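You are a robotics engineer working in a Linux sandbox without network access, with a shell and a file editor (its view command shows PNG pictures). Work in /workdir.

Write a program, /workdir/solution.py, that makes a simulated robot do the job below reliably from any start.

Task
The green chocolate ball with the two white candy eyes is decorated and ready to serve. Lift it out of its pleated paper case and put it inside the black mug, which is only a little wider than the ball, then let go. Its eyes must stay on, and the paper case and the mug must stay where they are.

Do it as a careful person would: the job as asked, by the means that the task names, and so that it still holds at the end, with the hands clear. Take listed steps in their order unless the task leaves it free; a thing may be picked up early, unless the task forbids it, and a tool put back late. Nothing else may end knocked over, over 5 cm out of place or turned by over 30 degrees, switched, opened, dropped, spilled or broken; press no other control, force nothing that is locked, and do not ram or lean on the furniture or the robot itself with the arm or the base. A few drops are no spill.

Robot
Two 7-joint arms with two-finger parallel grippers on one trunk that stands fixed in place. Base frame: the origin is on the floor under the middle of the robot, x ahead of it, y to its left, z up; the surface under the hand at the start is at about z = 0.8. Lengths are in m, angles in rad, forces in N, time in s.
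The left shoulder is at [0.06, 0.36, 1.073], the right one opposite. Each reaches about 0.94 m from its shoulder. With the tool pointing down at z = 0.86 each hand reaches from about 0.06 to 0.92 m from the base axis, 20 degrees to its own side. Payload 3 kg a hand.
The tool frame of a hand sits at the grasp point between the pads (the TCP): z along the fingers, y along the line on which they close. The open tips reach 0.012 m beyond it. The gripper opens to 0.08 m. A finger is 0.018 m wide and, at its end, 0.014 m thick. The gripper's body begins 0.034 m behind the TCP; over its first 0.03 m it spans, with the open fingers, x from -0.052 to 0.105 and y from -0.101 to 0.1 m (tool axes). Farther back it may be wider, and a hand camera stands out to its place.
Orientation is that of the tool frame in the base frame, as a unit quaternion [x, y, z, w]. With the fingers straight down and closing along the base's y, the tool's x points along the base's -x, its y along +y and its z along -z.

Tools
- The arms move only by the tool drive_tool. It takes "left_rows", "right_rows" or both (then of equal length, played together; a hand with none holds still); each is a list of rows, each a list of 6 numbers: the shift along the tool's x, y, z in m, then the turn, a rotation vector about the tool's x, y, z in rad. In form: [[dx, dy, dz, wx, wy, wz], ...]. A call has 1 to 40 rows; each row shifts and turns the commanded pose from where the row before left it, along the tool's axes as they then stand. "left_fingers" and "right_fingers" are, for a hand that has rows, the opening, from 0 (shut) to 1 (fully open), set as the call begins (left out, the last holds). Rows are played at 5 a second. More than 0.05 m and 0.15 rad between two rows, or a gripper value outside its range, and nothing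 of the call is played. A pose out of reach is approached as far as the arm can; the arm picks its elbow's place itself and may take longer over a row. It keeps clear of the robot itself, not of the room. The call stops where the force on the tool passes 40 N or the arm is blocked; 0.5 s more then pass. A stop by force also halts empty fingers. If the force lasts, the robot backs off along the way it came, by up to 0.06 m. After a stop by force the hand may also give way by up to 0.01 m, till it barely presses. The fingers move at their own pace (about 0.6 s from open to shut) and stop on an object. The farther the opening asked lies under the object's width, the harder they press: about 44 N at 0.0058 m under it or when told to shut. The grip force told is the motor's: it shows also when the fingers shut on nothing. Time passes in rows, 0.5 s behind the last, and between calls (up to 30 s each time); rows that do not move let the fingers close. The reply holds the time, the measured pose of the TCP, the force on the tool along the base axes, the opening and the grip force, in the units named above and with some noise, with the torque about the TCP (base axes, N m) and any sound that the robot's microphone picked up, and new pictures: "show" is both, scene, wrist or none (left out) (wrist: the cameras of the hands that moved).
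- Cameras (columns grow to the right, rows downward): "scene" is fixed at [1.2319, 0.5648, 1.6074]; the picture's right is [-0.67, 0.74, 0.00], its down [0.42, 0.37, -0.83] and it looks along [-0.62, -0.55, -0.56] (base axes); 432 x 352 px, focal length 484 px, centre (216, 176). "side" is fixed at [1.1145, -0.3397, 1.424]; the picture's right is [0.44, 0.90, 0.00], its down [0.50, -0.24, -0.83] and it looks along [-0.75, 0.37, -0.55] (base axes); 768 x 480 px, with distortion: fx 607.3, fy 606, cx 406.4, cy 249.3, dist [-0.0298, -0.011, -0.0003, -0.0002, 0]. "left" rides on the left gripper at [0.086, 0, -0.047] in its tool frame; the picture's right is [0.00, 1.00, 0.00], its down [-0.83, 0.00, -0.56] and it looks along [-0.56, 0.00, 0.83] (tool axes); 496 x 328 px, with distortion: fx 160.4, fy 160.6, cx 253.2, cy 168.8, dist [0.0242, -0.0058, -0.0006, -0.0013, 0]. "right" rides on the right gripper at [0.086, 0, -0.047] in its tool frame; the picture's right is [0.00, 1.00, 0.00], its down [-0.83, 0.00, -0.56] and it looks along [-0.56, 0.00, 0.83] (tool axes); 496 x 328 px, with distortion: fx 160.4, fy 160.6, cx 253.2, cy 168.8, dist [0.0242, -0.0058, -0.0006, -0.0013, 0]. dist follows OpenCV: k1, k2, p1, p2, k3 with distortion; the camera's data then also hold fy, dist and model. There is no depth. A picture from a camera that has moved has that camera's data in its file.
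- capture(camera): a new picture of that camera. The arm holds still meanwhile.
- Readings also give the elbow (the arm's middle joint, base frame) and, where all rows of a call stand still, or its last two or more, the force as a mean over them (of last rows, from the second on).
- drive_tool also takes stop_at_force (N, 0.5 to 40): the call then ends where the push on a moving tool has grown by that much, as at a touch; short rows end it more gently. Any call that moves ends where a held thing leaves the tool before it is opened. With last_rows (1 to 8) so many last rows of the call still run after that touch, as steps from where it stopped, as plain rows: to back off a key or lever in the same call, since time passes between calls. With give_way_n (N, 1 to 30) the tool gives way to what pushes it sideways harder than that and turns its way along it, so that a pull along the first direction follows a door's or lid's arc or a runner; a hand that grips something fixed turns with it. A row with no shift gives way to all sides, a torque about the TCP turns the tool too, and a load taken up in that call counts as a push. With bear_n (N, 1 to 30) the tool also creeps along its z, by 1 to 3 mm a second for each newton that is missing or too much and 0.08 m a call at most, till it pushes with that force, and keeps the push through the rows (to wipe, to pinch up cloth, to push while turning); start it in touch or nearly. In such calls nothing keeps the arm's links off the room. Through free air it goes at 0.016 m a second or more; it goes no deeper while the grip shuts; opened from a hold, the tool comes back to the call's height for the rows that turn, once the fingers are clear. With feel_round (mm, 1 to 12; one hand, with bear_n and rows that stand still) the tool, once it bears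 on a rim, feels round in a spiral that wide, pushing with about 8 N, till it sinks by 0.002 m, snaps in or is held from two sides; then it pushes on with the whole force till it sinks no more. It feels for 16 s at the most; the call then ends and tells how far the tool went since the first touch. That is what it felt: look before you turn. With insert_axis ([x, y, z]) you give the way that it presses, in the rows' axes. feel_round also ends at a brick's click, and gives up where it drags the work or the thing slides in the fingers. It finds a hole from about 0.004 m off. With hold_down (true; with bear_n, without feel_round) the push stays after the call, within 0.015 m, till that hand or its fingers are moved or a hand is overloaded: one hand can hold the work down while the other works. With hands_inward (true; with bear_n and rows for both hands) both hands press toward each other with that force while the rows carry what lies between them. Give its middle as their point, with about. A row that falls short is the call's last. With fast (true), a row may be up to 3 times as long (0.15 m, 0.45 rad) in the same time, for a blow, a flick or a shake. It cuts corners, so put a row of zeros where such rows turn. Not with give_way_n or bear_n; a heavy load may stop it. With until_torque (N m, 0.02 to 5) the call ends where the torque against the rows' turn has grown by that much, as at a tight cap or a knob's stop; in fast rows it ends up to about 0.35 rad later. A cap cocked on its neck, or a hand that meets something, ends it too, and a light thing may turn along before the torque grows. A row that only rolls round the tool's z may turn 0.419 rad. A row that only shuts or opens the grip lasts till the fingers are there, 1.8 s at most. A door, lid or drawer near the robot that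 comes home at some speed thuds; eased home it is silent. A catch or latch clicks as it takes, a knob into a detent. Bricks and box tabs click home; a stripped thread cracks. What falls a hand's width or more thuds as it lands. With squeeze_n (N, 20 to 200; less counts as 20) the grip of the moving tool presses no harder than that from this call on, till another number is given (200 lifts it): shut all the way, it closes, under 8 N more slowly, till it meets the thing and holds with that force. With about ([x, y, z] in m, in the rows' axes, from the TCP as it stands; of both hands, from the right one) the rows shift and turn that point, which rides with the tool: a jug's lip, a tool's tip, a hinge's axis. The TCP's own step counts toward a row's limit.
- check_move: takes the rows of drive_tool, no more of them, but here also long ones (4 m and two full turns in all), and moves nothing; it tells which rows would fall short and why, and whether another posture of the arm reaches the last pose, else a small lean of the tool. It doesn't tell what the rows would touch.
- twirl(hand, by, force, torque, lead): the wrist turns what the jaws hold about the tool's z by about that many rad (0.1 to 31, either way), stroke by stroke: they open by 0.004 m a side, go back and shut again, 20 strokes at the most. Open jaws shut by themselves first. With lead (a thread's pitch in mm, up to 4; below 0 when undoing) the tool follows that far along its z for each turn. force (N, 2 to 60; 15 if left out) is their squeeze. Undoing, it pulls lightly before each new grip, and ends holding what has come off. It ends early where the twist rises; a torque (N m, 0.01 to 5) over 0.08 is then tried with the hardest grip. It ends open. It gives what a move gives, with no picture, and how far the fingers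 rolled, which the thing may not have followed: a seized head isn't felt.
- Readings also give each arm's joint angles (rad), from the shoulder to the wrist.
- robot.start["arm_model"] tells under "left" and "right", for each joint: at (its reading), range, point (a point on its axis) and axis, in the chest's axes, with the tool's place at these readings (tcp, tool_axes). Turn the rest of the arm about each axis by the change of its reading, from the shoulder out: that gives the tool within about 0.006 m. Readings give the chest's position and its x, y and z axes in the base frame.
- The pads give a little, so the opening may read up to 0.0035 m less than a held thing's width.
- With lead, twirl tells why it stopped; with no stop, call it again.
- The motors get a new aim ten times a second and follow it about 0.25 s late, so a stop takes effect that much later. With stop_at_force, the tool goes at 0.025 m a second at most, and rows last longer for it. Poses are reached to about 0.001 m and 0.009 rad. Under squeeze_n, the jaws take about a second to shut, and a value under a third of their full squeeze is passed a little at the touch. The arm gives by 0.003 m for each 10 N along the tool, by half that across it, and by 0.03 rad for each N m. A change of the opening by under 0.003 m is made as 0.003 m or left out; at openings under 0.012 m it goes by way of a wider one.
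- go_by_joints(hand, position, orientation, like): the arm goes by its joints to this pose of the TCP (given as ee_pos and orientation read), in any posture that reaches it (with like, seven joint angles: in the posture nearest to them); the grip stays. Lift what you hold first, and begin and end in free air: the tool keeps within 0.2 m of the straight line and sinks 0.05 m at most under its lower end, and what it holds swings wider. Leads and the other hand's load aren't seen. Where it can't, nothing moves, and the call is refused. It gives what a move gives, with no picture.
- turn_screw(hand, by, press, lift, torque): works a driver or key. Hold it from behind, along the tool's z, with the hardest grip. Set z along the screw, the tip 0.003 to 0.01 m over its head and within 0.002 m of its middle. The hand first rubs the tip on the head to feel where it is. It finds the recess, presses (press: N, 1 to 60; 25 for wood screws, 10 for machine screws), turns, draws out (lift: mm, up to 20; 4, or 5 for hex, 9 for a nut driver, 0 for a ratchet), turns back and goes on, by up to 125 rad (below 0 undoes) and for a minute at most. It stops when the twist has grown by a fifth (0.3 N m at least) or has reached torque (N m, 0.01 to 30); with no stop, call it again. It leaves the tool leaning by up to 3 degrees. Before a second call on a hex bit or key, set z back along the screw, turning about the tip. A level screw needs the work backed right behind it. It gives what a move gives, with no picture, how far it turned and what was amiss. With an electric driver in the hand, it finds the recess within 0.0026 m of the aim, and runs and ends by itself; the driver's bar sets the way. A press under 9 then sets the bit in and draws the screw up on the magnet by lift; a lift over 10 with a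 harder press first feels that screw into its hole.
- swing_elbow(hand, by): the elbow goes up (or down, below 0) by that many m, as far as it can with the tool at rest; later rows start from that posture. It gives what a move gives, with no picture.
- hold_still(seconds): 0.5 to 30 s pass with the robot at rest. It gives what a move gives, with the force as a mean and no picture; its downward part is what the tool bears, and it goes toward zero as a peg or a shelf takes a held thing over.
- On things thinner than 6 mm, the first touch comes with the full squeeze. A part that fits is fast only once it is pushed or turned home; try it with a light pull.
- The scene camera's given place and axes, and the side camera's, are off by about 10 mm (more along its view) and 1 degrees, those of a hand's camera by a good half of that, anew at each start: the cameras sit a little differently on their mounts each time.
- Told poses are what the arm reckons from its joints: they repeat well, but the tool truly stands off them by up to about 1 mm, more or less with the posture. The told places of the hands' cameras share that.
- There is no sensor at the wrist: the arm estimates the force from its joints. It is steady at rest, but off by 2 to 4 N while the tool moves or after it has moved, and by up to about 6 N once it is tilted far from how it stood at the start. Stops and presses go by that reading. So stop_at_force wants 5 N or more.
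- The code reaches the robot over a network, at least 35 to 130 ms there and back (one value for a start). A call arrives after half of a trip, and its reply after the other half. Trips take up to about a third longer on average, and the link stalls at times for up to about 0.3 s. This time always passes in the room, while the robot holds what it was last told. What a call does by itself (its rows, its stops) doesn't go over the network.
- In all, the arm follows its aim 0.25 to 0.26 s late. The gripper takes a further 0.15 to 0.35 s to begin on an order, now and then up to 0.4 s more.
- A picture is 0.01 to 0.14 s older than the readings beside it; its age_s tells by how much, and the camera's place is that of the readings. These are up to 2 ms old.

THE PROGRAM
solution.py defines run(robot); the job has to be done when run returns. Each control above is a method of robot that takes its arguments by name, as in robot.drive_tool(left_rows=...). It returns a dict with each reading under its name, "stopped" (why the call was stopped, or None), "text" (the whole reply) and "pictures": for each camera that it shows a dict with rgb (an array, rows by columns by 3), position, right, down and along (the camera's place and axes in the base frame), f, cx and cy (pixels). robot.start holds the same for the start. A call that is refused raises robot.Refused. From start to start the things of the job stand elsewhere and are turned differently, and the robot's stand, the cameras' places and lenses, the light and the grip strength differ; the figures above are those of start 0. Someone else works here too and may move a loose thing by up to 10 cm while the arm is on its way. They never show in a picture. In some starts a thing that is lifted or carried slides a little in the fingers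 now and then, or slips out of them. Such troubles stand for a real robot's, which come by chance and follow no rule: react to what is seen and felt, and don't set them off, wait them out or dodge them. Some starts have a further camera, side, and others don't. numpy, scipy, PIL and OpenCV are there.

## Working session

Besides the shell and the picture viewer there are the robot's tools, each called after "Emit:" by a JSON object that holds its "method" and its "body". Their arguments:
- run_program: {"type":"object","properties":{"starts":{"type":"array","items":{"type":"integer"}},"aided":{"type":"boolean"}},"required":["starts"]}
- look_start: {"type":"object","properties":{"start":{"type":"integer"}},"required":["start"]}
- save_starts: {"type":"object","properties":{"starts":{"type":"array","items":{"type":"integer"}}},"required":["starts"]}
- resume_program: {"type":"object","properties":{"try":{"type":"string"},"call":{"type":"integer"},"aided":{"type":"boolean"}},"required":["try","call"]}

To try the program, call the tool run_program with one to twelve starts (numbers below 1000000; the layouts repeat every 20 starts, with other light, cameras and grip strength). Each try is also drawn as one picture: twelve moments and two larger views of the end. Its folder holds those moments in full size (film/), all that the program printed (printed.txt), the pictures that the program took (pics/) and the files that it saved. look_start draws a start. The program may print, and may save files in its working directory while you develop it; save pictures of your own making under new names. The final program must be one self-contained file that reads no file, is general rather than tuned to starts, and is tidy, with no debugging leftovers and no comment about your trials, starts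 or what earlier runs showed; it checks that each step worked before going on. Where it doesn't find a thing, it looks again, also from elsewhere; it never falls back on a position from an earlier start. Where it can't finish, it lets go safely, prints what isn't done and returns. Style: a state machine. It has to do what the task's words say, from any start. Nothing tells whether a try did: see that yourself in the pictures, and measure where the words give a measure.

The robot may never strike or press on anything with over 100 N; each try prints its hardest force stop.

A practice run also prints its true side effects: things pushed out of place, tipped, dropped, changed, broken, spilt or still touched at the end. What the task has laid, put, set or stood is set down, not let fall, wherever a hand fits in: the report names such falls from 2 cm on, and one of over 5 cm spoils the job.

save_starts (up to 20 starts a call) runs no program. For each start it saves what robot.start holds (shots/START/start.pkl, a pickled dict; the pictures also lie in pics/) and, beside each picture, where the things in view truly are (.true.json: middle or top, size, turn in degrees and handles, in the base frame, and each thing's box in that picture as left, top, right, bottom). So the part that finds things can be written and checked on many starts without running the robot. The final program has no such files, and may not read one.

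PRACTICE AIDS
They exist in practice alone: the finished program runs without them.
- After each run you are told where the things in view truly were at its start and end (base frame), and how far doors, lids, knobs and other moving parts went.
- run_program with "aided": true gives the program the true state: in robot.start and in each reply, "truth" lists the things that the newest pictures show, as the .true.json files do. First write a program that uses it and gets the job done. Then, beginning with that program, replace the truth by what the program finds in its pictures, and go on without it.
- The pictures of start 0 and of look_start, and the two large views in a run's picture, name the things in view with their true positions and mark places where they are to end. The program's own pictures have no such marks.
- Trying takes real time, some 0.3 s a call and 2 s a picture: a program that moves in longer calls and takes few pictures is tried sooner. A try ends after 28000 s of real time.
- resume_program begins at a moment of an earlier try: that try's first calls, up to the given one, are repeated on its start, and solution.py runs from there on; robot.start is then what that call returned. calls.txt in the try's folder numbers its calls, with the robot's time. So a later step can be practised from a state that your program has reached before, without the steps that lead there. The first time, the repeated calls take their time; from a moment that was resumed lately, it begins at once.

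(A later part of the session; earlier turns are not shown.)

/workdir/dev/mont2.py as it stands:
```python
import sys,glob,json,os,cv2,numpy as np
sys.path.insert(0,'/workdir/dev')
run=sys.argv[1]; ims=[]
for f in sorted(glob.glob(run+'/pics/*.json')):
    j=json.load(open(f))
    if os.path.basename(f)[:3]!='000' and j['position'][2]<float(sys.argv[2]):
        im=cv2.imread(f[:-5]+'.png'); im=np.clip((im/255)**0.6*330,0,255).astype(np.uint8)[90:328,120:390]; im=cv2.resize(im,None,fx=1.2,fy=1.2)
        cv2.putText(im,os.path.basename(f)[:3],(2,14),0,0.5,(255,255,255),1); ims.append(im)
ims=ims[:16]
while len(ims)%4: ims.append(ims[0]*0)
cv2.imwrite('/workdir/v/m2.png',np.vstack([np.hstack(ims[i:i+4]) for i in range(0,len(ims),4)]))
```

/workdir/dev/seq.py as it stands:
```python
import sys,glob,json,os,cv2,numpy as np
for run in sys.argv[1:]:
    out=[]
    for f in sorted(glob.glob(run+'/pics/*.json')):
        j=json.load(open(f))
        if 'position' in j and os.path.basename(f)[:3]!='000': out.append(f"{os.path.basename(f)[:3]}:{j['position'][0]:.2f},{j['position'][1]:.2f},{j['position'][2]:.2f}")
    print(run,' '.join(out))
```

Emit:
{"method": "run_program", "body": {"starts": [2120,3121,4122,5123,6124,7125,8126,9127,10128,11129,12130,13131]}}

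```text
start 2120: the program ran to its end; ended at 57 s after 32 calls; force stops 0; side effects: none; picture: runs/027_start2120/film.png
truly, at the start (base frame, m): chocolate bomb with eyes middle [0.762, 0.053, 0.833], turned -90.0 degrees; mug middle [0.509, -0.055, 0.847], turned -176.0 degrees; skeleton hand ornament middle [0.748, 0.217, 0.821], turned -90.0 degrees; left eye of the bomb middle [0.756, 0.059, 0.866], turned -79.0 degrees; right eye of the bomb middle [0.763, 0.043, 0.866], turned -116.0 degrees; short flameless candle middle [0.798, -0.188, 0.875], turned -50.0 degrees; resin skull middle [0.934, 0.262, 0.875], turned -50.0 degrees; round piping nozzle middle [0.622, -0.394, 0.814], turned -4.0 degrees; skull stopper middle [0.906, -0.122, 0.945], turned -108.0 degrees; paper case of the bomb with eyes middle [0.762, 0.05, 0.815], turned -70.0 degrees; bat stopper middle [0.909, 0.003, 0.934], turned -95.0 degrees
truly, at the end (base frame, m): chocolate bomb with eyes middle [0.529, -0.056, 0.839], turned -49.0 degrees; mug middle [0.509, -0.055, 0.847], turned -177.0 degrees; right eye of the bomb middle [0.536, -0.062, 0.872], turned -75.0 degrees; left eye of the bomb middle [0.519, -0.055, 0.872], turned -38.0 degrees; short flameless candle middle [0.798, -0.188, 0.875], turned -50.0 degrees; paper case of the bomb with eyes middle [0.763, 0.05, 0.815], turned -70.0 degrees; food brush middle [0.833, 0.02, 0.842], turned -111.0 degrees; skull stopper middle [0.906, -0.122, 0.945], turned -108.0 degrees; small bowl middle [0.817, -0.006, 0.82], turned -90.0 degrees; bat stopper middle [0.909, 0.003, 0.934], turned -95.0 degrees; potion bottle middle [0.906, -0.122, 0.864], turned -108.0 degrees; round piping nozzle middle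 [0.622, -0.394, 0.814], turned -4.0 degrees; potion bottle middle [0.909, 0.003, 0.858], turned -95.0 degrees; grass piping nozzle middle [0.701, -0.394, 0.814], turned -177.0 degrees; string lights middle [0.861, 0.078, 0.81]; lace cloth middle [0.887, 0.08, 0.8], its own corners [[0.588, 0.48, 0.8], [0.588, -0.32, 0.8], [1.185, -0.32, 0.8], [1.185, 0.48, 0.8]], 100% lying open
The ball is in the mug.

start 3121: the program ran to its end; ended at 56 s after 32 calls; force stops 0; side effects: none; picture: runs/027_start3121/film.png
truly, at the start (base frame, m): chocolate bomb with eyes middle [0.812, 0.053, 0.833], turned -90.0 degrees; mug middle [0.551, 0.01, 0.847], turned -8.0 degrees; short flameless candle middle [0.848, -0.188, 0.875], turned -50.0 degrees; skull stopper middle [0.956, -0.122, 0.945], turned -108.0 degrees; right eye of the bomb middle [0.813, 0.043, 0.866], turned -116.0 degrees; round piping nozzle middle [0.672, -0.394, 0.814], turned -4.0 degrees; left eye of the bomb middle [0.806, 0.059, 0.866], turned -79.0 degrees; grass piping nozzle middle [0.751, -0.394, 0.814], turned -177.0 degrees; bat stopper middle [0.959, 0.003, 0.934], turned -95.0 degrees; food brush middle [0.883, 0.02, 0.842], turned -111.0 degrees; potion bottle middle [0.956, -0.122, 0.864], turned -108.0 degrees; small bowl middle [0.867, -0.006, 0.82], turned -90.0 degrees
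truly, at the end (base frame, m): chocolate bomb with eyes middle [0.532, 0.013, 0.839], turned -79.0 degrees; mug middle [0.551, 0.01, 0.847], turned -8.0 degrees; right eye of the bomb middle [0.536, 0.004, 0.872], turned -105.0 degrees; left eye of the bomb middle [0.525, 0.018, 0.872], turned -68.0 degrees; paper case of the bomb with eyes middle [0.812, 0.05, 0.815], turned -70.0 degrees; short flameless candle middle [0.848, -0.188, 0.875], turned -50.0 degrees; food brush middle [0.883, 0.02, 0.842], turned -111.0 degrees; small bowl middle [0.867, -0.006, 0.82], turned -90.0 degrees; bat stopper middle [0.959, 0.003, 0.934], turned -95.0 degrees; skull stopper middle [0.956, -0.122, 0.945], turned -108.0 degrees; skeleton hand ornament middle [0.798, 0.217, 0.821], turned -90.0 degrees; string lights middle [0.911, 0.078, 0.81]; potion bottle middle [0.959, 0.003, 0.858], turned -95.0 degrees; potion bottle middle [0.956, -0.122, 0.864], turned -108.0 degrees; lace cloth middle [0.937, 0.08, 0.8], its own corners [[0.638, 0.48, 0.8], [0.638, -0.32, 0.8], [1.235, -0.32, 0.8], [1.235, 0.48, 0.8]], 100% lying open
The ball is in the mug.

start 4122: the program ran to its end; ended at 60 s after 33 calls; force stops 0; side effects: none; picture: runs/027_start4122/film.png
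truly, at the start (base frame, m): chocolate bomb with eyes middle [0.812, 0.053, 0.833], turned -90.0 degrees; mug middle [0.528, 0.006, 0.847], turned 113.0 degrees; skeleton hand ornament middle [0.798, 0.217, 0.821], turned -90.0 degrees; left eye of the bomb middle [0.806, 0.059, 0.866], turned -79.0 degrees; short flameless candle middle [0.848, -0.188, 0.875], turned -50.0 degrees; right eye of the bomb middle [0.813, 0.043, 0.866], turned -116.0 degrees; round piping nozzle middle [0.672, -0.394, 0.814], turned -4.0 degrees
truly, at the end (base frame, m): chocolate bomb with eyes middle [0.535, -0.008, 0.839], turned -81.0 degrees; mug middle [0.528, 0.007, 0.847], turned 113.0 degrees; right eye of the bomb middle [0.521, 0.002, 0.868], turned -99.0 degrees; left eye of the bomb middle [0.513, 0.011, 0.856], turned -74.0 degrees; paper case of the bomb with eyes middle [0.812, 0.05, 0.815], turned -70.0 degrees; short flameless candle middle [0.848, -0.188, 0.875], turned -50.0 degrees; food brush middle [0.883, 0.02, 0.842], turned -111.0 degrees; small bowl middle [0.867, -0.006, 0.82], turned -90.0 degrees; skull stopper middle [0.956, -0.122, 0.945], turned -108.0 degrees; bat stopper middle [0.959, 0.003, 0.934], turned -95.0 degrees; skeleton hand ornament middle [0.798, 0.217, 0.821], turned -90.0 degrees; string lights middle [0.911, 0.078, 0.81]; potion bottle middle [0.956, -0.122, 0.864], turned -108.0 degrees; potion bottle middle [0.959, 0.003, 0.858], turned -95.0 degrees; round piping nozzle middle [0.672, -0.394, 0.814], turned -4.0 degrees
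The ball is in the mug.

start 5123: the program ran to its end; ended at 57 s after 33 calls; force stops 0; side effects: none; picture: runs/027_start5123/film.png
truly, at the start (base frame, m): chocolate bomb with eyes middle [0.762, 0.053, 0.833], turned -90.0 degrees; mug middle [0.413, 0.022, 0.847], turned -42.0 degrees; short flameless candle middle [0.798, -0.188, 0.875], turned -50.0 degrees; round piping nozzle middle [0.622, -0.394, 0.814], turned -4.0 degrees; skull stopper middle [0.906, -0.122, 0.945], turned -108.0 degrees; right eye of the bomb middle [0.763, 0.043, 0.866], turned -116.0 degrees; grass piping nozzle middle [0.701, -0.394, 0.814], turned -177.0 degrees; skeleton hand ornament middle [0.748, 0.217, 0.821], turned -90.0 degrees; round-tip piping bag middle [0.619, -0.488, 0.82]; small bowl middle [0.817, -0.006, 0.82], turned -90.0 degrees; food brush middle [0.833, 0.02, 0.842], turned -111.0 degrees; bat stopper middle [0.909, 0.003, 0.934], turned -95.0 degrees; paper case of the bomb with eyes middle [0.762, 0.05, 0.815], turned -70.0 degrees; potion bottle middle [0.906, -0.122, 0.864], turned -108.0 degrees; grass-tip piping bag middle [0.702, -0.488, 0.821]
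truly, at the end (base frame, m): chocolate bomb with eyes middle [0.399, 0.034, 0.839], turned -86.0 degrees; mug middle [0.413, 0.022, 0.847], turned -42.0 degrees; right eye of the bomb middle [0.401, 0.024, 0.872], turned -112.0 degrees; left eye of the bomb middle [0.393, 0.04, 0.872], turned -75.0 degrees; paper case of the bomb with eyes middle [0.762, 0.05, 0.815], turned -70.0 degrees; short flameless candle middle [0.798, -0.188, 0.875], turned -50.0 degrees; food brush middle [0.833, 0.02, 0.842], turned -111.0 degrees; small bowl middle [0.817, -0.006, 0.82], turned -90.0 degrees
truly, parts that move: string lights switch slides from -12 (shut) to 0 (open) mm: -0 at the start, -0 to -0 on the way, -0 at the end
The ball is in the mug.

start 6124: the program ran to its end; ended at 58 s after 33 calls; force stops 0; side effects: none; picture: runs/027_start6124/film.png
truly, at the start (base frame, m): chocolate bomb with eyes middle [0.811, 0.053, 0.833], turned -90.0 degrees; mug middle [0.552, -0.179, 0.847], turned -118.0 degrees; skeleton hand ornament middle [0.798, 0.218, 0.821], turned -90.0 degrees; left eye of the bomb middle [0.805, 0.06, 0.866], turned -79.0 degrees; round piping nozzle middle [0.672, -0.394, 0.814], turned -4.0 degrees; right eye of the bomb middle [0.813, 0.044, 0.866], turned -116.0 degrees; round-tip piping bag middle [0.669, -0.488, 0.82]; grass piping nozzle middle [0.751, -0.394, 0.814], turned -177.0 degrees; short flameless candle middle [0.848, -0.188, 0.875], turned -50.0 degrees; paper case of the bomb with eyes middle [0.812, 0.05, 0.815], turned -70.0 degrees; grass-tip piping bag middle [0.752, -0.488, 0.821]
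truly, at the end (base frame, m): chocolate bomb with eyes middle [0.561, -0.162, 0.839], turned -150.0 degrees; mug middle [0.552, -0.179, 0.847], turned -118.0 degrees; right eye of the bomb middle [0.543, -0.145, 0.863], turned -158.0 degrees; left eye of the bomb middle [0.554, -0.133, 0.856], turned -153.0 degrees; short flameless candle middle [0.848, -0.188, 0.875], turned -50.0 degrees; round piping nozzle middle [0.672, -0.394, 0.814], turned -4.0 degrees; grass piping nozzle middle [0.751, -0.394, 0.814], turned -177.0 degrees; round-tip piping bag middle [0.669, -0.488, 0.82]; skull stopper middle [0.956, -0.122, 0.945], turned -108.0 degrees; grass-tip piping bag middle [0.752, -0.488, 0.821]; small bowl middle [0.867, -0.006, 0.82], turned -90.0 degrees; paper case of the bomb with eyes middle [0.812, 0.051, 0.815], turned -70.0 degrees; food brush middle [0.883, 0.02, 0.842], turned -111.0 degrees; eye dish middle [0.855, -0.41, 0.807], turned -90.0 degrees; potion bottle middle [0.956, -0.122, 0.864], turned -108.0 degrees; bat stopper middle [0.959, 0.003, 0.934], turned -95.0 degrees
The ball is in the mug.

start 7125: the program ran to its end; ended at 107 s after 57 calls; force stops 0; side effects: none; picture: runs/027_start7125/film.png
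truly, at the start (base frame, m): chocolate bomb with eyes middle [0.762, 0.053, 0.833], turned -90.0 degrees; mug middle [0.388, 0.019, 0.847], turned 20.0 degrees; short flameless candle middle [0.798, -0.188, 0.875], turned -50.0 degrees; round piping nozzle middle [0.622, -0.394, 0.814], turned -4.0 degrees; grass piping nozzle middle [0.701, -0.394, 0.814], turned -177.0 degrees; skull stopper middle [0.906, -0.122, 0.945], turned -108.0 degrees; round-tip piping bag middle [0.619, -0.488, 0.82]; right eye of the bomb middle [0.763, 0.043, 0.866], turned -116.0 degrees; left eye of the bomb middle [0.756, 0.059, 0.866], turned -79.0 degrees; candy eye middle [0.781, -0.398, 0.806], turned 40.0 degrees; grass-tip piping bag middle [0.702, -0.488, 0.821]; candy eye middle [0.801, -0.39, 0.806], turned -170.0 degrees; candy eye middle [0.79, -0.411, 0.806], turned 50.0 degrees
truly, at the end (base frame, m): chocolate bomb with eyes middle [0.371, 0.012, 0.839], turned -108.0 degrees; mug middle [0.388, 0.019, 0.847], turned 20.0 degrees; right eye of the bomb middle [0.37, 0.003, 0.872], turned -134.0 degrees; left eye of the bomb middle [0.367, 0.02, 0.872], turned -97.0 degrees; paper case of the bomb with eyes middle [0.762, 0.05, 0.815], turned -70.0 degrees
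The ball is in the mug.

start 8126: the program ran to its end; ended at 58 s after 32 calls; force stops 0; side effects: none; picture: runs/027_start8126/film.png
truly, at the start (base frame, m): chocolate bomb with eyes middle [0.812, 0.103, 0.833], turned -90.0 degrees; mug middle [0.584, -0.151, 0.847], turned -77.0 degrees; left eye of the bomb middle [0.806, 0.109, 0.866], turned -79.0 degrees; right eye of the bomb middle [0.813, 0.093, 0.866], turned -116.0 degrees; skeleton hand ornament middle [0.798, 0.267, 0.821], turned -90.0 degrees; round piping nozzle middle [0.672, -0.344, 0.814], turned -4.0 degrees; paper case of the bomb with eyes middle [0.812, 0.1, 0.815], turned -70.0 degrees; bat stopper middle [0.959, 0.053, 0.934], turned -95.0 degrees; round-tip piping bag middle [0.669, -0.438, 0.82]; food brush middle [0.883, 0.07, 0.842], turned -111.0 degrees; grass piping nozzle middle [0.751, -0.344, 0.814], turned -177.0 degrees; small bowl middle [0.867, 0.044, 0.82], turned -90.0 degrees; string lights middle [0.911, 0.128, 0.81]; tall flameless candle middle [1.009, 0.165, 0.895], turned -90.0 degrees; short flameless candle middle [0.848, -0.138, 0.875], turned -50.0 degrees
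truly, at the end (base frame, m): chocolate bomb with eyes middle [0.581, -0.134, 0.839], turned -71.0 degrees; mug middle [0.583, -0.15, 0.847], turned -77.0 degrees; right eye of the bomb middle [0.564, -0.127, 0.868], turned -88.0 degrees; left eye of the bomb middle [0.554, -0.12, 0.855], turned -64.0 degrees; short flameless candle middle [0.848, -0.138, 0.875], turned -50.0 degrees; round piping nozzle middle [0.672, -0.344, 0.814], turned -4.0 degrees; grass piping nozzle middle [0.751, -0.344, 0.814], turned -177.0 degrees; round-tip piping bag middle [0.669, -0.438, 0.82]; skull stopper middle [0.956, -0.072, 0.945], turned -108.0 degrees; grass-tip piping bag middle [0.752, -0.438, 0.821]; eye dish middle [0.855, -0.36, 0.807], turned -90.0 degrees; small bowl middle [0.867, 0.044, 0.82], turned -90.0 degrees; potion bottle middle [0.956, -0.072, 0.864], turned -108.0 degrees; food brush middle [0.883, 0.07, 0.842], turned -111.0 degrees; paper case of the bomb with eyes middle [0.813, 0.1, 0.815], turned -70.0 degrees; bat stopper middle [0.959, 0.053, 0.934], turned -95.0 degrees
The ball is in the mug.

start 9127: the program ran to its end; ended at 56 s after 32 calls; force stops 0; side effects: none; picture: runs/027_start9127/film.png
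truly, at the start (base frame, m): chocolate bomb with eyes middle [0.762, 0.053, 0.833], turned -90.0 degrees; mug middle [0.416, -0.251, 0.847], turned -111.0 degrees; left eye of the bomb middle [0.756, 0.059, 0.866], turned -79.0 degrees; right eye of the bomb middle [0.763, 0.043, 0.866], turned -116.0 degrees; round piping nozzle middle [0.622, -0.394, 0.814], turned -4.0 degrees; round-tip piping bag middle [0.619, -0.488, 0.82]; paper case of the bomb with eyes middle [0.762, 0.05, 0.815], turned -70.0 degrees; skeleton hand ornament middle [0.748, 0.217, 0.821], turned -90.0 degrees
truly, at the end (base frame, m): chocolate bomb with eyes middle [0.422, -0.235, 0.839], turned -99.0 degrees; mug middle [0.416, -0.251, 0.847], turned -111.0 degrees; right eye of the bomb middle [0.422, -0.245, 0.872], turned -125.0 degrees; left eye of the bomb middle [0.417, -0.228, 0.872], turned -88.0 degrees; round piping nozzle middle [0.622, -0.394, 0.814], turned -4.0 degrees; round-tip piping bag middle [0.619, -0.488, 0.82]; grass piping nozzle middle [0.701, -0.394, 0.814], turned -177.0 degrees; grass-tip piping bag middle [0.702, -0.488, 0.821]; short flameless candle middle [0.798, -0.188, 0.875], turned -50.0 degrees; candy eye middle [0.781, -0.398, 0.806], turned 40.0 degrees; candy eye middle [0.79, -0.411, 0.806], turned 50.0 degrees; candy eye middle [0.801, -0.39, 0.806], turned -170.0 degrees; candy eye middle [0.793, -0.429, 0.806], turned -100.0 degrees; eye dish middle [0.805, -0.41, 0.807], turned -90.0 degrees; candy eye middle [0.805, -0.416, 0.806], turned -90.0 degrees; candy eye middle [0.816, -0.382, 0.806], turned 180.0 degrees
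The ball is in the mug.

start 10128: the program ran to its end; ended at 100 s after 57 calls; force stops 0; side effects: none; picture: runs/027_start10128/film.png
truly, at the start (base frame, m): chocolate bomb with eyes middle [0.711, 0.003, 0.833], turned -90.0 degrees; mug middle [0.326, -0.05, 0.847], turned -68.0 degrees; short flameless candle middle [0.748, -0.238, 0.875], turned -50.0 degrees; skull stopper middle [0.856, -0.172, 0.945], turned -108.0 degrees; skeleton hand ornament middle [0.698, 0.168, 0.821], turned -90.0 degrees; round piping nozzle middle [0.572, -0.444, 0.814], turned -4.0 degrees; grass piping nozzle middle [0.651, -0.444, 0.814], turned -177.0 degrees; left eye of the bomb middle [0.705, 0.01, 0.866], turned -79.0 degrees; resin skull middle [0.884, 0.212, 0.875], turned -50.0 degrees; bat stopper middle [0.859, -0.047, 0.934], turned -95.0 degrees; potion bottle middle [0.856, -0.172, 0.864], turned -108.0 degrees; food brush middle [0.783, -0.03, 0.842], turned -111.0 degrees; small bowl middle [0.767, -0.056, 0.82], turned -90.0 degrees; round-tip piping bag middle [0.569, -0.538, 0.82]; eye dish middle [0.755, -0.46, 0.807], turned -90.0 degrees; grass-tip piping bag middle [0.652, -0.538, 0.821]
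truly, at the end (base frame, m): chocolate bomb with eyes middle [0.32, -0.033, 0.839], turned -108.0 degrees; mug middle [0.326, -0.05, 0.847], turned -68.0 degrees; right eye of the bomb middle [0.318, -0.043, 0.872], turned -134.0 degrees; left eye of the bomb middle [0.316, -0.025, 0.872], turned -97.0 degrees; round-tip piping bag middle [0.569, -0.538, 0.82]; paper case of the bomb with eyes middle [0.712, 0.002, 0.815], turned -70.0 degrees
truly, parts that move: remote off button slides from 0 (shut) to 2 (open) mm: -0 at the start, -0 to -0 on the way, -0 at the end; remote on button slides from 0 (shut) to 2 (open) mm: -0 at the start, -0 to -0 on the way, -0 at the end
The ball is in the mug.

start 11129: the program ran to its end; ended at 56 s after 31 calls; force stops 0; side effects: none; picture: runs/027_start11129/film.png
truly, at the start (base frame, m): chocolate bomb with eyes middle [0.712, 0.053, 0.833], turned -90.0 degrees; mug middle [0.317, -0.247, 0.847], turned -100.0 degrees; left eye of the bomb middle [0.706, 0.059, 0.866], turned -79.0 degrees; right eye of the bomb middle [0.713, 0.043, 0.866], turned -116.0 degrees; skeleton hand ornament middle [0.698, 0.217, 0.821], turned -90.0 degrees; paper case of the bomb with eyes middle [0.712, 0.05, 0.815], turned -70.0 degrees; food brush middle [0.783, 0.02, 0.842], turned -111.0 degrees; bat stopper middle [0.859, 0.003, 0.934], turned -95.0 degrees; small bowl middle [0.767, -0.006, 0.82], turned -90.0 degrees; round piping nozzle middle [0.572, -0.394, 0.814], turned -4.0 degrees; short flameless candle middle [0.748, -0.188, 0.875], turned -50.0 degrees; grass piping nozzle middle [0.651, -0.394, 0.814], turned -177.0 degrees; string lights middle [0.811, 0.078, 0.81]; round-tip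 piping bag middle [0.569, -0.488, 0.82]; grass-tip piping bag middle [0.652, -0.488, 0.821]; tall flameless candle middle [0.909, 0.115, 0.895], turned -90.0 degrees
truly, at the end (base frame, m): chocolate bomb with eyes middle [0.321, -0.23, 0.839], turned -113.0 degrees; mug middle [0.317, -0.247, 0.847], turned -100.0 degrees; right eye of the bomb middle [0.319, -0.239, 0.872], turned -139.0 degrees; left eye of the bomb middle [0.318, -0.221, 0.872], turned -102.0 degrees; round piping nozzle middle [0.572, -0.394, 0.814], turned -4.0 degrees; round-tip piping bag middle [0.569, -0.488, 0.82]; grass piping nozzle middle [0.651, -0.394, 0.814], turned -177.0 degrees; grass-tip piping bag middle [0.652, -0.488, 0.821]
The ball is in the mug.

start 12130: the program ran to its end; ended at 55 s after 33 calls; force stops 0; side effects: none; picture: runs/027_start12130/film.png
truly, at the start (base frame, m): chocolate bomb with eyes middle [0.762, 0.053, 0.833], turned -90.0 degrees; mug middle [0.52, -0.014, 0.847], turned -107.0 degrees; skeleton hand ornament middle [0.748, 0.217, 0.821], turned -90.0 degrees; left eye of the bomb middle [0.756, 0.059, 0.866], turned -79.0 degrees; right eye of the bomb middle [0.763, 0.043, 0.866], turned -116.0 degrees; remote off button middle [0.666, 0.57, 0.815], slid to -0.0 (shut 0.0, open 0.002); candle remote middle [0.68, 0.57, 0.807], turned -90.0 degrees; remote on button middle [0.701, 0.57, 0.815], slid to -0.0 (shut 0.0, open 0.002); paper case of the bomb with eyes middle [0.762, 0.05, 0.815], turned -70.0 degrees
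truly, at the end (base frame, m): chocolate bomb with eyes middle [0.526, 0.003, 0.839], turned -86.0 degrees; mug middle [0.52, -0.014, 0.847], turned -107.0 degrees; right eye of the bomb middle [0.529, -0.007, 0.872], turned -112.0 degrees; left eye of the bomb middle [0.52, 0.009, 0.872], turned -74.0 degrees; paper case of the bomb with eyes middle [0.763, 0.051, 0.815], turned -70.0 degrees; short flameless candle middle [0.798, -0.188, 0.875], turned -50.0 degrees; food brush middle [0.833, 0.02, 0.842], turned -111.0 degrees; small bowl middle [0.817, -0.006, 0.82], turned -90.0 degrees; bat stopper middle [0.909, 0.003, 0.934], turned -95.0 degrees; skull stopper middle [0.906, -0.122, 0.945], turned -108.0 degrees; string lights middle [0.861, 0.078, 0.81]; potion bottle middle [0.909, 0.003, 0.858], turned -95.0 degrees; skeleton hand ornament middle [0.748, 0.217, 0.821], turned -90.0 degrees; potion bottle middle [0.906, -0.122, 0.864], turned -108.0 degrees; lace cloth middle [0.887, 0.08, 0.8], its own corners [[0.588, 0.48, 0.8], [0.588, -0.32, 0.8], [1.185, -0.32, 0.8], [1.185, 0.48, 0.8]], 100% lying open; round piping nozzle middle [0.622, -0.394, 0.814], turned -4.0 degrees
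truly, parts that move: remote off button slides from 0 (shut) to 2 (open) mm: -0 at the start, -0 to -0 on the way, -0 at the end; remote on button slides from 0 (shut) to 2 (open) mm: -0 at the start, -0 to -0 on the way, -0 at the end
The ball is in the mug.

start 13131: the program ran to its end; ended at 59 s after 32 calls; force stops 0; side effects: none; picture: runs/027_start13131/film.png
truly, at the start (base frame, m): chocolate bomb with eyes middle [0.811, 0.103, 0.833], turned -90.0 degrees; mug middle [0.478, -0.227, 0.847], turned -67.0 degrees; round piping nozzle middle [0.672, -0.344, 0.814], turned -4.0 degrees; round-tip piping bag middle [0.669, -0.438, 0.82]; grass piping nozzle middle [0.751, -0.344, 0.814], turned -177.0 degrees; right eye of the bomb middle [0.813, 0.094, 0.866], turned -116.0 degrees; grass-tip piping bag middle [0.752, -0.438, 0.821]; skeleton hand ornament middle [0.798, 0.268, 0.821], turned -90.0 degrees; paper case of the bomb with eyes middle [0.812, 0.1, 0.815], turned -70.0 degrees; short flameless candle middle [0.848, -0.138, 0.875], turned -50.0 degrees; candy eye middle [0.831, -0.348, 0.806], turned 40.0 degrees; candy eye middle [0.851, -0.34, 0.806], turned -170.0 degrees; eye dish middle [0.855, -0.36, 0.807], turned -90.0 degrees; candy eye middle [0.866, -0.332, 0.806], turned -180.0 degrees
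truly, at the end (base frame, m): chocolate bomb with eyes middle [0.469, -0.212, 0.839], turned -89.0 degrees; mug middle [0.478, -0.227, 0.847], turned -67.0 degrees; right eye of the bomb middle [0.457, -0.197, 0.867], turned -107.0 degrees; left eye of the bomb middle [0.45, -0.188, 0.854], turned -79.0 degrees; round piping nozzle middle [0.672, -0.344, 0.814], turned -4.0 degrees; round-tip piping bag middle [0.669, -0.438, 0.82]; grass piping nozzle middle [0.751, -0.344, 0.814], turned -177.0 degrees; grass-tip piping bag middle [0.752, -0.438, 0.821]; short flameless candle middle [0.848, -0.138, 0.875], turned -50.0 degrees; candy eye middle [0.831, -0.348, 0.806], turned 40.0 degrees; candy eye middle [0.851, -0.34, 0.806], turned -170.0 degrees; eye dish middle [0.855, -0.36, 0.807], turned -90.0 degrees; candy eye middle [0.866, -0.332, 0.806], turned -180.0 degrees
The ball is in the mug.
```

Emit:
{"method": "run_program", "body": {"starts": [14132,15133,16134,17135,18136,19137,20138,21139,500012,600004,700009,800016]}}

```text
start 14132: the program ran to its end; ended at 60 s after 32 calls; force stops 0; side effects: none; picture: runs/028_start14132/film.png
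truly, at the start (base frame, m): chocolate bomb with eyes middle [0.812, 0.053, 0.833], turned -90.0 degrees; mug middle [0.477, -0.229, 0.847], turned 171.0 degrees; left eye of the bomb middle [0.806, 0.059, 0.866], turned -79.0 degrees; right eye of the bomb middle [0.813, 0.043, 0.866], turned -116.0 degrees; skeleton hand ornament middle [0.798, 0.217, 0.821], turned -90.0 degrees; round piping nozzle middle [0.672, -0.394, 0.814], turned -4.0 degrees
truly, at the end (base frame, m): chocolate bomb with eyes middle [0.493, -0.233, 0.839], turned -141.0 degrees; mug middle [0.477, -0.229, 0.847], turned 171.0 degrees; right eye of the bomb middle [0.472, -0.222, 0.863], turned -150.0 degrees; left eye of the bomb middle [0.481, -0.208, 0.859], turned -142.0 degrees; round piping nozzle middle [0.672, -0.394, 0.814], turned -4.0 degrees; round-tip piping bag middle [0.669, -0.488, 0.82]; grass piping nozzle middle [0.751, -0.394, 0.814], turned -177.0 degrees; short flameless candle middle [0.848, -0.188, 0.875], turned -50.0 degrees; grass-tip piping bag middle [0.752, -0.488, 0.821]; eye dish middle [0.855, -0.41, 0.807], turned -90.0 degrees
The ball is in the mug.

start 15133: the program ran to its end; ended at 58 s after 35 calls; force stops 0; side effects: none; picture: runs/028_start15133/film.png
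truly, at the start (base frame, m): chocolate bomb with eyes middle [0.811, 0.053, 0.833], turned -90.0 degrees; mug middle [0.57, 0.031, 0.847], turned 15.0 degrees; short flameless candle middle [0.848, -0.188, 0.875], turned -50.0 degrees; skull stopper middle [0.956, -0.122, 0.945], turned -108.0 degrees; round piping nozzle middle [0.672, -0.394, 0.814], turned -4.0 degrees; grass piping nozzle middle [0.751, -0.394, 0.814], turned -177.0 degrees
truly, at the end (base frame, m): chocolate bomb with eyes middle [0.552, 0.025, 0.839], turned -87.0 degrees; mug middle [0.57, 0.031, 0.847], turned 15.0 degrees; right eye of the bomb middle [0.531, 0.022, 0.865], turned -95.0 degrees; left eye of the bomb middle [0.524, 0.036, 0.855], turned -88.0 degrees; paper case of the bomb with eyes middle [0.812, 0.05, 0.815], turned -71.0 degrees; food brush middle [0.883, 0.02, 0.842], turned -111.0 degrees; short flameless candle middle [0.848, -0.188, 0.875], turned -50.0 degrees; small bowl middle [0.867, -0.006, 0.82], turned -90.0 degrees; bat stopper middle [0.959, 0.003, 0.934], turned -95.0 degrees; skull stopper middle [0.956, -0.122, 0.945], turned -108.0 degrees; skeleton hand ornament middle [0.798, 0.218, 0.821], turned -90.0 degrees; string lights middle [0.911, 0.078, 0.81]; potion bottle middle [0.959, 0.003, 0.858], turned -95.0 degrees; potion bottle middle [0.956, -0.122, 0.864], turned -108.0 degrees; lace cloth middle [0.936, 0.08, 0.8], its own corners [[0.638, 0.48, 0.8], [0.638, -0.32, 0.8], [1.235, -0.32, 0.8], [1.235, 0.48, 0.8]], 100% lying open
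The ball is in the mug.

start 16134: the program ran to its end; ended at 181 s after 99 calls; force stops 0; side effects: none; picture: runs/028_start16134/film.png
truly, at the start (base frame, m): chocolate bomb with eyes middle [0.761, 0.003, 0.833], turned -90.0 degrees; mug middle [0.484, -0.222, 0.847], turned 38.0 degrees; left eye of the bomb middle [0.755, 0.009, 0.866], turned -79.0 degrees; right eye of the bomb middle [0.763, -0.007, 0.866], turned -116.0 degrees; short flameless candle middle [0.798, -0.238, 0.875], turned -50.0 degrees; round piping nozzle middle [0.622, -0.444, 0.814], turned -4.0 degrees; grass piping nozzle middle [0.701, -0.444, 0.814], turned -177.0 degrees; skeleton hand ornament middle [0.748, 0.167, 0.821], turned -90.0 degrees; paper case of the bomb with eyes middle [0.762, 0.0, 0.815], turned -70.0 degrees; round-tip piping bag middle [0.619, -0.538, 0.82]; bat stopper middle [0.909, -0.047, 0.934], turned -95.0 degrees; skull stopper middle [0.906, -0.172, 0.945], turned -108.0 degrees
truly, at the end (base frame, m): chocolate bomb with eyes middle [0.47, -0.234, 0.839], turned -106.0 degrees; mug middle [0.484, -0.222, 0.847], turned 38.0 degrees; right eye of the bomb middle [0.468, -0.244, 0.872], turned -133.0 degrees; left eye of the bomb middle [0.466, -0.226, 0.872], turned -95.0 degrees; round piping nozzle middle [0.622, -0.444, 0.814], turned -4.0 degrees; short flameless candle middle [0.798, -0.238, 0.875], turned -50.0 degrees; grass piping nozzle middle [0.701, -0.444, 0.814], turned -177.0 degrees; round-tip piping bag middle [0.619, -0.538, 0.82]; grass-tip piping bag middle [0.702, -0.538, 0.821]; candy eye middle [0.781, -0.448, 0.806], turned 40.0 degrees; candy eye middle [0.801, -0.44, 0.806], turned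 -170.0 degrees; candy eye middle [0.79, -0.461, 0.806], turned 50.0 degrees; candy eye middle [0.816, -0.432, 0.806], turned 180.0 degrees; skull stopper middle [0.906, -0.172, 0.945], turned -108.0 degrees; candy eye middle [0.793, -0.479, 0.806], turned -100.0 degrees; eye dish middle [0.805, -0.46, 0.807], turned -90.0 degrees
The ball is in the mug.

start 17135: the program ran to its end; ended at 101 s after 53 calls; force stops 0; side effects: none; picture: runs/028_start17135/film.png
truly, at the start (base frame, m): chocolate bomb with eyes middle [0.711, 0.103, 0.833], turned -90.0 degrees; mug middle [0.399, -0.135, 0.847], turned 66.0 degrees; round piping nozzle middle [0.572, -0.344, 0.814], turned -4.0 degrees; grass piping nozzle middle [0.651, -0.344, 0.814], turned -177.0 degrees; short flameless candle middle [0.748, -0.138, 0.875], turned -50.0 degrees; round-tip piping bag middle [0.569, -0.438, 0.82]; grass-tip piping bag middle [0.652, -0.438, 0.821]; candy eye middle [0.731, -0.348, 0.806], turned 40.0 degrees; candy eye middle [0.74, -0.361, 0.806], turned 50.0 degrees; candy eye middle [0.751, -0.34, 0.806], turned -170.0 degrees; candy eye middle [0.743, -0.379, 0.806], turned -100.0 degrees; candy eye middle [0.766, -0.332, 0.806], turned -180.0 degrees; candy eye middle [0.755, -0.366, 0.806], turned -90.0 degrees; eye dish middle [0.755, -0.36, 0.807], turned -90.0 degrees; left eye of the bomb middle [0.705, 0.11, 0.866], turned -79.0 degrees; candy eye middle [0.763, -0.351, 0.806], turned -20.0 degrees
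truly, at the end (base frame, m): chocolate bomb with eyes middle [0.392, -0.151, 0.839], turned -160.0 degrees; mug middle [0.399, -0.135, 0.847], turned 66.0 degrees; right eye of the bomb middle [0.384, -0.156, 0.872], turned 174.0 degrees; left eye of the bomb middle [0.397, -0.143, 0.872], turned -149.0 degrees; round piping nozzle middle [0.572, -0.344, 0.814], turned -4.0 degrees; grass piping nozzle middle [0.651, -0.344, 0.814], turned -177.0 degrees; round-tip piping bag middle [0.569, -0.438, 0.82]; short flameless candle middle [0.748, -0.138, 0.875], turned -50.0 degrees; grass-tip piping bag middle [0.652, -0.438, 0.821]; candy eye middle [0.731, -0.348, 0.806], turned 40.0 degrees; candy eye middle [0.74, -0.361, 0.806], turned 50.0 degrees; candy eye middle [0.751, -0.34, 0.806], turned -170.0 degrees; candy eye middle [0.743, -0.379, 0.806], turned -100.0 degrees; candy eye middle [0.766, -0.332, 0.806], turned -180.0 degrees; eye dish middle [0.755, -0.36, 0.807], turned -90.0 degrees; candy eye middle [0.755, -0.366, 0.806], turned -90.0 degrees
The ball is in the mug.

start 18136: the program ran to its end; ended at 561 s after 304 calls; force stops 0; side effects: case tipped; case was pushed out of place; picture: runs/028_start18136/film.png
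truly, at the start (base frame, m): chocolate bomb with eyes middle [0.761, 0.103, 0.833], turned -90.0 degrees; mug middle [0.468, -0.047, 0.847], turned -33.0 degrees; round piping nozzle middle [0.622, -0.344, 0.814], turned -4.0 degrees; grass piping nozzle middle [0.701, -0.344, 0.814], turned -177.0 degrees; round-tip piping bag middle [0.619, -0.438, 0.82]; short flameless candle middle [0.798, -0.138, 0.875], turned -50.0 degrees; grass-tip piping bag middle [0.702, -0.438, 0.821]; left eye of the bomb middle [0.755, 0.11, 0.866], turned -79.0 degrees; eye dish middle [0.805, -0.36, 0.807], turned -90.0 degrees; right eye of the bomb middle [0.763, 0.094, 0.866], turned -116.0 degrees; skeleton hand ornament middle [0.748, 0.268, 0.821], turned -90.0 degrees; skull stopper middle [0.906, -0.072, 0.945], turned -108.0 degrees
truly, at the end (base frame, m): chocolate bomb with eyes middle [0.646, 0.113, 0.832], turned 57.0 degrees; mug middle [0.468, -0.047, 0.847], turned -33.0 degrees; right eye of the bomb middle [0.652, 0.139, 0.812], turned 91.0 degrees; food brush middle [0.834, 0.07, 0.842], turned -112.0 degrees; bat stopper middle [0.909, 0.053, 0.934], turned -95.0 degrees; small bowl middle [0.817, 0.044, 0.82], turned -90.0 degrees; paper case of the bomb with eyes middle [0.82, 0.11, 0.827], turned -114.0 degrees; skull stopper middle [0.906, -0.072, 0.945], turned -108.0 degrees; short flameless candle middle [0.798, -0.138, 0.875], turned -50.0 degrees; string lights middle [0.861, 0.128, 0.81]; potion bottle middle [0.909, 0.053, 0.858], turned -95.0 degrees; skeleton hand ornament middle [0.748, 0.268, 0.821], turned -90.0 degrees; lace cloth middle [0.886, 0.13, 0.8], its own corners [[0.588, 0.53, 0.8], [0.588, -0.27, 0.8], [1.185, -0.27, 0.8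], [1.185, 0.53, 0.8]], 100% lying open; potion bottle middle [0.906, -0.072, 0.864], turned -108.0 degrees; tall flameless candle middle [0.959, 0.165, 0.895], turned -90.0 degrees; raven stopper middle [1.007, -0.015, 0.954], turned -98.0 degrees
truly, parts that move: remote off button slides from 0 (shut) to 2 (open) mm: -0 at the start, -0 to -0 on the way, -0 at the end; remote on button slides from 0 (shut) to 2 (open) mm: -0 at the start, -0 to -0 on the way, -0 at the end
Not done: the ball could not be gripped and held.

start 19137: the program ran to its end; ended at 58 s after 34 calls; force stops 0; side effects: none; picture: runs/028_start19137/film.png
truly, at the start (base frame, m): chocolate bomb with eyes middle [0.761, 0.003, 0.833], turned -90.0 degrees; mug middle [0.464, -0.146, 0.847], turned -146.0 degrees; round piping nozzle middle [0.622, -0.444, 0.814], turned -4.0 degrees; grass piping nozzle middle [0.701, -0.444, 0.814], turned -177.0 degrees; round-tip piping bag middle [0.619, -0.538, 0.82]; short flameless candle middle [0.798, -0.238, 0.875], turned -50.0 degrees; grass-tip piping bag middle [0.702, -0.538, 0.821]; skeleton hand ornament middle [0.748, 0.168, 0.821], turned -90.0 degrees; left eye of the bomb middle [0.755, 0.01, 0.866], turned -79.0 degrees; right eye of the bomb middle [0.763, -0.006, 0.866], turned -116.0 degrees; eye dish middle [0.805, -0.46, 0.807], turned -90.0 degrees
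truly, at the end (base frame, m): chocolate bomb with eyes middle [0.477, -0.134, 0.84], turned -76.0 degrees; mug middle [0.464, -0.146, 0.847], turned -146.0 degrees; right eye of the bomb middle [0.465, -0.128, 0.871], turned -95.0 degrees; left eye of the bomb middle [0.455, -0.118, 0.86], turned -68.0 degrees; short flameless candle middle [0.798, -0.238, 0.875], turned -50.0 degrees; round piping nozzle middle [0.622, -0.444, 0.814], turned -4.0 degrees; paper case of the bomb with eyes middle [0.763, 0.0, 0.815], turned -70.0 degrees; small bowl middle [0.817, -0.056, 0.82], turned -90.0 degrees; skull stopper middle [0.906, -0.172, 0.945], turned -108.0 degrees; food brush middle [0.833, -0.03, 0.842], turned -111.0 degrees; grass piping nozzle middle [0.701, -0.444, 0.814], turned -177.0 degrees; bat stopper middle [0.909, -0.047, 0.934], turned -95.0 degrees; potion bottle middle [0.906, -0.172, 0.864], turned -108.0 degrees; round-tip piping bag middle [0.619, -0.538, 0.82]
The ball is in the mug.

start 20138: the program ran to its end; ended at 56 s after 32 calls; force stops 0; side effects: none; picture: runs/028_start20138/film.png
truly, at the start (base frame, m): chocolate bomb with eyes middle [0.761, 0.003, 0.833], turned -90.0 degrees; mug middle [0.382, -0.215, 0.847], turned -157.0 degrees; round piping nozzle middle [0.622, -0.444, 0.814], turned -4.0 degrees; short flameless candle middle [0.798, -0.238, 0.875], turned -50.0 degrees; left eye of the bomb middle [0.755, 0.01, 0.866], turned -79.0 degrees; grass piping nozzle middle [0.701, -0.444, 0.814], turned -177.0 degrees; right eye of the bomb middle [0.763, -0.006, 0.866], turned -116.0 degrees; round-tip piping bag middle [0.619, -0.538, 0.82]; skeleton hand ornament middle [0.748,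 0.168, 0.821], turned -90.0 degrees; grass-tip piping bag middle [0.702, -0.538, 0.821]; paper case of the bomb with eyes middle [0.762, 0.0, 0.815], turned -70.0 degrees
truly, at the end (base frame, m): chocolate bomb with eyes middle [0.4, -0.208, 0.839], turned -141.0 degrees; mug middle [0.382, -0.214, 0.847], turned -157.0 degrees; right eye of the bomb middle [0.392, -0.188, 0.866], turned -151.0 degrees; left eye of the bomb middle [0.397, -0.177, 0.853], turned -141.0 degrees; round piping nozzle middle [0.622, -0.444, 0.814], turned -4.0 degrees; grass piping nozzle middle [0.701, -0.444, 0.814], turned -177.0 degrees; round-tip piping bag middle [0.619, -0.538, 0.82]; short flameless candle middle [0.798, -0.238, 0.875], turned -50.0 degrees
The ball is in the mug.

start 21139: the program ran to its end; ended at 57 s after 32 calls; force stops 0; side effects: none; picture: runs/028_start21139/film.png
truly, at the start (base frame, m): chocolate bomb with eyes middle [0.811, 0.003, 0.833], turned -90.0 degrees; mug middle [0.482, 0.024, 0.847], turned 111.0 degrees; short flameless candle middle [0.848, -0.238, 0.875], turned -50.0 degrees; round piping nozzle middle [0.672, -0.444, 0.814], turned -4.0 degrees
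truly, at the end (base frame, m): chocolate bomb with eyes middle [0.487, 0.008, 0.839], turned -79.0 degrees; mug middle [0.482, 0.024, 0.847], turned 111.0 degrees; right eye of the bomb middle [0.49, -0.001, 0.872], turned -106.0 degrees; left eye of the bomb middle [0.48, 0.014, 0.872], turned -68.0 degrees; paper case of the bomb with eyes middle [0.812, 0.0, 0.815], turned -70.0 degrees; food brush middle [0.883, -0.03, 0.842], turned -111.0 degrees; small bowl middle [0.867, -0.056, 0.82], turned -90.0 degrees; short flameless candle middle [0.848, -0.238, 0.875], turned -50.0 degrees; skeleton hand ornament middle [0.798, 0.168, 0.821], turned -90.0 degrees; bat stopper middle [0.959, -0.047, 0.934], turned -95.0 degrees
The ball is in the mug.

start 500012: the program ran to its end; ended at 62 s after 33 calls; force stops 0; side effects: none; picture: runs/028_start500012/film.png
truly, at the start (base frame, m): chocolate bomb with eyes middle [0.811, 0.053, 0.833], turned -90.0 degrees; mug middle [0.477, -0.229, 0.847], turned 171.0 degrees; left eye of the bomb middle [0.805, 0.06, 0.866], turned -79.0 degrees; skeleton hand ornament middle [0.798, 0.218, 0.821], turned -90.0 degrees; right eye of the bomb middle [0.813, 0.044, 0.866], turned -116.0 degrees; paper case of the bomb with eyes middle [0.812, 0.05, 0.815], turned -70.0 degrees; round piping nozzle middle [0.672, -0.394, 0.814], turned -4.0 degrees
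truly, at the end (base frame, m): chocolate bomb with eyes middle [0.493, -0.231, 0.839], turned -138.0 degrees; mug middle [0.477, -0.229, 0.847], turned 171.0 degrees; right eye of the bomb middle [0.487, -0.239, 0.872], turned -164.0 degrees; left eye of the bomb middle [0.494, -0.222, 0.872], turned -127.0 degrees; round piping nozzle middle [0.672, -0.394, 0.814], turned -4.0 degrees; round-tip piping bag middle [0.669, -0.488, 0.82]; grass piping nozzle middle [0.751, -0.394, 0.814], turned -177.0 degrees; short flameless candle middle [0.848, -0.188, 0.875], turned -50.0 degrees; grass-tip piping bag middle [0.752, -0.488, 0.821]; eye dish middle [0.855, -0.41, 0.807], turned -90.0 degrees
The ball is in the mug.

start 600004: the program ran to its end; ended at 55 s after 33 calls; force stops 0; side effects: none; picture: runs/028_start600004/film.png
truly, at the start (base frame, m): chocolate bomb with eyes middle [0.811, 0.053, 0.833], turned -90.0 degrees; mug middle [0.552, -0.179, 0.847], turned -118.0 degrees; round piping nozzle middle [0.672, -0.394, 0.814], turned -4.0 degrees; round-tip piping bag middle [0.669, -0.488, 0.82]; grass piping nozzle middle [0.751, -0.394, 0.814], turned -177.0 degrees; grass-tip piping bag middle [0.752, -0.488, 0.821]; short flameless candle middle [0.848, -0.188, 0.875], turned -50.0 degrees; left eye of the bomb middle [0.805, 0.06, 0.866], turned -79.0 degrees; skeleton hand ornament middle [0.798, 0.218, 0.821], turned -90.0 degrees; right eye of the bomb middle [0.813, 0.044, 0.866], turned -116.0 degrees
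truly, at the end (base frame, m): chocolate bomb with eyes middle [0.558, -0.163, 0.839], turned -119.0 degrees; mug middle [0.551, -0.179, 0.847], turned -118.0 degrees; right eye of the bomb middle [0.536, -0.157, 0.864], turned -127.0 degrees; left eye of the bomb middle [0.538, -0.141, 0.856], turned -121.0 degrees; short flameless candle middle [0.848, -0.188, 0.875], turned -50.0 degrees; round piping nozzle middle [0.672, -0.394, 0.814], turned -4.0 degrees; grass piping nozzle middle [0.751, -0.394, 0.814], turned -177.0 degrees; round-tip piping bag middle [0.669, -0.488, 0.82]; skull stopper middle [0.956, -0.122, 0.945], turned -108.0 degrees; grass-tip piping bag middle [0.752, -0.488, 0.821]; small bowl middle [0.867, -0.006, 0.82], turned -90.0 degrees; paper case of the bomb with eyes middle [0.812, 0.051, 0.815], turned -70.0 degrees; food brush middle [0.883, 0.02, 0.842], turned -111.0 degrees; eye dish middle [0.855, -0.41, 0.807], turned -90.0 degrees; potion bottle middle [0.956, -0.122, 0.864], turned -108.0 degrees; bat stopper middle [0.959, 0.003, 0.934], turned -95.0 degrees
The ball is in the mug.

start 700009: the program ran to its end; ended at 56 s after 32 calls; force stops 0; side effects: none; picture: runs/028_start700009/film.png
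truly, at the start (base frame, m): chocolate bomb with eyes middle [0.712, 0.053, 0.833], turned -90.0 degrees; mug middle [0.317, -0.247, 0.847], turned -100.0 degrees; round piping nozzle middle [0.572, -0.394, 0.814], turned -4.0 degrees; round-tip piping bag middle [0.569, -0.488, 0.82]; grass piping nozzle middle [0.651, -0.394, 0.814], turned -177.0 degrees; left eye of the bomb middle [0.706, 0.059, 0.866], turned -79.0 degrees; right eye of the bomb middle [0.713, 0.043, 0.866], turned -116.0 degrees; grass-tip piping bag middle [0.652, -0.488, 0.821]; short flameless candle middle [0.748, -0.188, 0.875], turned -50.0 degrees; skeleton hand ornament middle [0.698, 0.217, 0.821], turned -90.0 degrees; bat stopper middle [0.859, 0.003, 0.934], turned -95.0 degrees; paper case of the bomb with eyes middle [0.712, 0.05, 0.815], turned -70.0 degrees; eye dish middle [0.755, -0.41, 0.807], turned -90.0 degrees; food brush middle [0.783, 0.02, 0.842], turned -111.0 degrees
truly, at the end (base frame, m): chocolate bomb with eyes middle [0.321, -0.228, 0.839], turned -165.0 degrees; mug middle [0.317, -0.247, 0.847], turned -100.0 degrees; right eye of the bomb middle [0.312, -0.232, 0.872], turned 168.0 degrees; left eye of the bomb middle [0.326, -0.221, 0.872], turned -154.0 degrees; round piping nozzle middle [0.572, -0.394, 0.814], turned -4.0 degrees; round-tip piping bag middle [0.569, -0.488, 0.82]; grass piping nozzle middle [0.651, -0.394, 0.814], turned -177.0 degrees; grass-tip piping bag middle [0.652, -0.488, 0.821]
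The ball is in the mug.

start 800016: the program ran to its end; ended at 57 s after 32 calls; force stops 0; side effects: none; picture: runs/028_start800016/film.png
truly, at the start (base frame, m): chocolate bomb with eyes middle [0.762, 0.103, 0.833], turned -90.0 degrees; mug middle [0.468, -0.047, 0.847], turned -33.0 degrees; right eye of the bomb middle [0.763, 0.093, 0.866], turned -116.0 degrees; skeleton hand ornament middle [0.748, 0.267, 0.821], turned -90.0 degrees; bat stopper middle [0.909, 0.053, 0.934], turned -95.0 degrees; paper case of the bomb with eyes middle [0.762, 0.1, 0.815], turned -70.0 degrees; round piping nozzle middle [0.622, -0.344, 0.814], turned -4.0 degrees; food brush middle [0.833, 0.07, 0.842], turned -111.0 degrees
truly, at the end (base frame, m): chocolate bomb with eyes middle [0.454, -0.037, 0.839], turned -54.0 degrees; mug middle [0.468, -0.047, 0.847], turned -33.0 degrees; right eye of the bomb middle [0.461, -0.044, 0.872], turned -80.0 degrees; left eye of the bomb middle [0.445, -0.035, 0.872], turned -43.0 degrees; short flameless candle middle [0.798, -0.138, 0.875], turned -50.0 degrees; round piping nozzle middle [0.622, -0.344, 0.814], turned -4.0 degrees; paper case of the bomb with eyes middle [0.762, 0.1, 0.815], turned -70.0 degrees; grass piping nozzle middle [0.701, -0.344, 0.814], turned -177.0 degrees; small bowl middle [0.817, 0.044, 0.82], turned -90.0 degrees; food brush middle [0.833, 0.07, 0.842], turned -111.0 degrees; skull stopper middle [0.906, -0.072, 0.945], turned -108.0 degrees; round-tip piping bag middle [0.619, -0.438, 0.82]; bat stopper middle [0.909, 0.053, 0.934], turned -95.0 degrees
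truly, parts that move: string lights switch slides from -12 (shut) to 0 (open) mm: -0 at the start, -0 to -0 on the way, -0 at the end
The ball is in the mug.
```

```bash
cd /workdir; python dev/seq.py runs/028_start18136 | tr ' ' '\n' | awk -F'[:,]' '$4<1.115' | tr '\n' ' '; echo; awk '{printf "%s:%s%s ", $1,$2, substr($4,1,1)}' runs/028_start18136/calls.txt | cut -c1-1000; python dev/mont2.py runs/028_start18136 1.06
```

```text
runs/028_start18136 020:0.43,-0.02,1.10 022:0.71,0.17,1.02 025:0.71,0.17,0.94 030:0.71,0.17,0.94 036:0.44,-0.02,1.10 052:0.61,0.09,1.01 054:0.62,0.10,0.93 065:0.44,-0.02,1.11 085:0.57,0.15,1.02 104:0.57,0.14,1.02 119:0.57,0.14,1.02 137:0.57,0.15,1.02 154:0.57,0.15,1.02 173:0.57,0.15,1.02 188:0.57,0.15,1.02 203:0.57,0.15,1.02 220:0.57,0.15,1.02 236:0.57,0.15,1.02 252:0.57,0.15,1.02 268:0.57,0.15,1.02 286:0.57,0.14,1.02 300:0.57,0.15,1.02 316:0.57,0.15,1.02 332:0.57,0.15,1.02 
1:2.6d 2:4.6d 3:4.7c 4:6.9d 5:7.0c 6:9.6d 7:9.6c 8:13.2d 9:13.3c 10:16.5d 11:16.6c 12:19.6d 13:21.0s 14:21.1c 15:29.4d 16:29.4c 17:32.7d 18:32.8c 19:36.5d 20:36.5c 21:39.2d 22:42.4d 23:44.7d 24:44.8c 25:46.7d 26:48.1d 27:50.5d 28:52.5d 29:52.6c 30:56.1d 31:56.2c 32:58.8d 33:58.8c 34:62.4d 35:62.5c 36:65.7d 37:65.7c 38:68.5d 39:68.6c 40:76.8d 41:76.9c 42:80.6d 43:80.7c 44:83.4d 45:86.3d 46:88.1d 47:90.3d 48:91.9d 49:94.1d 50:95.7d 51:95.7c 52:99.2d 53:99.3c 54:101.9d 55:103.0s 56:103.0c 57:106.6d 58:107.5s 59:107.6c 60:110.8d 61:111.6s 62:111.7c 63:114.5d 64:114.6c 65:122.9d 66:124.2s 67:124.3c 68:127.5d 69:127.6c 70:130.2d 71:131.3s 72:131.3c 73:134.9d 74:135.8s 75:135.9c 76:139.1d 77:140.0s 78:140.1c 79:142.9d 80:142.9c 81:151.5d 82:153.0s 83:153.1c 84:156.6d 85:156.6c 86:159.2d 87:160.5s 88:160.6c 89:164.2d 90:164.2c 91:167.4d 92:167.5c 93:170.4d 94:170.5c 95:178.8d 96:178.9c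 97:182.1d 98:182.2c 99:184.8d 100:186.0s 101:186.0c 102:189.6d 103:190.6s 104:190.7c 105:193.9d 106:193.9c 10
```

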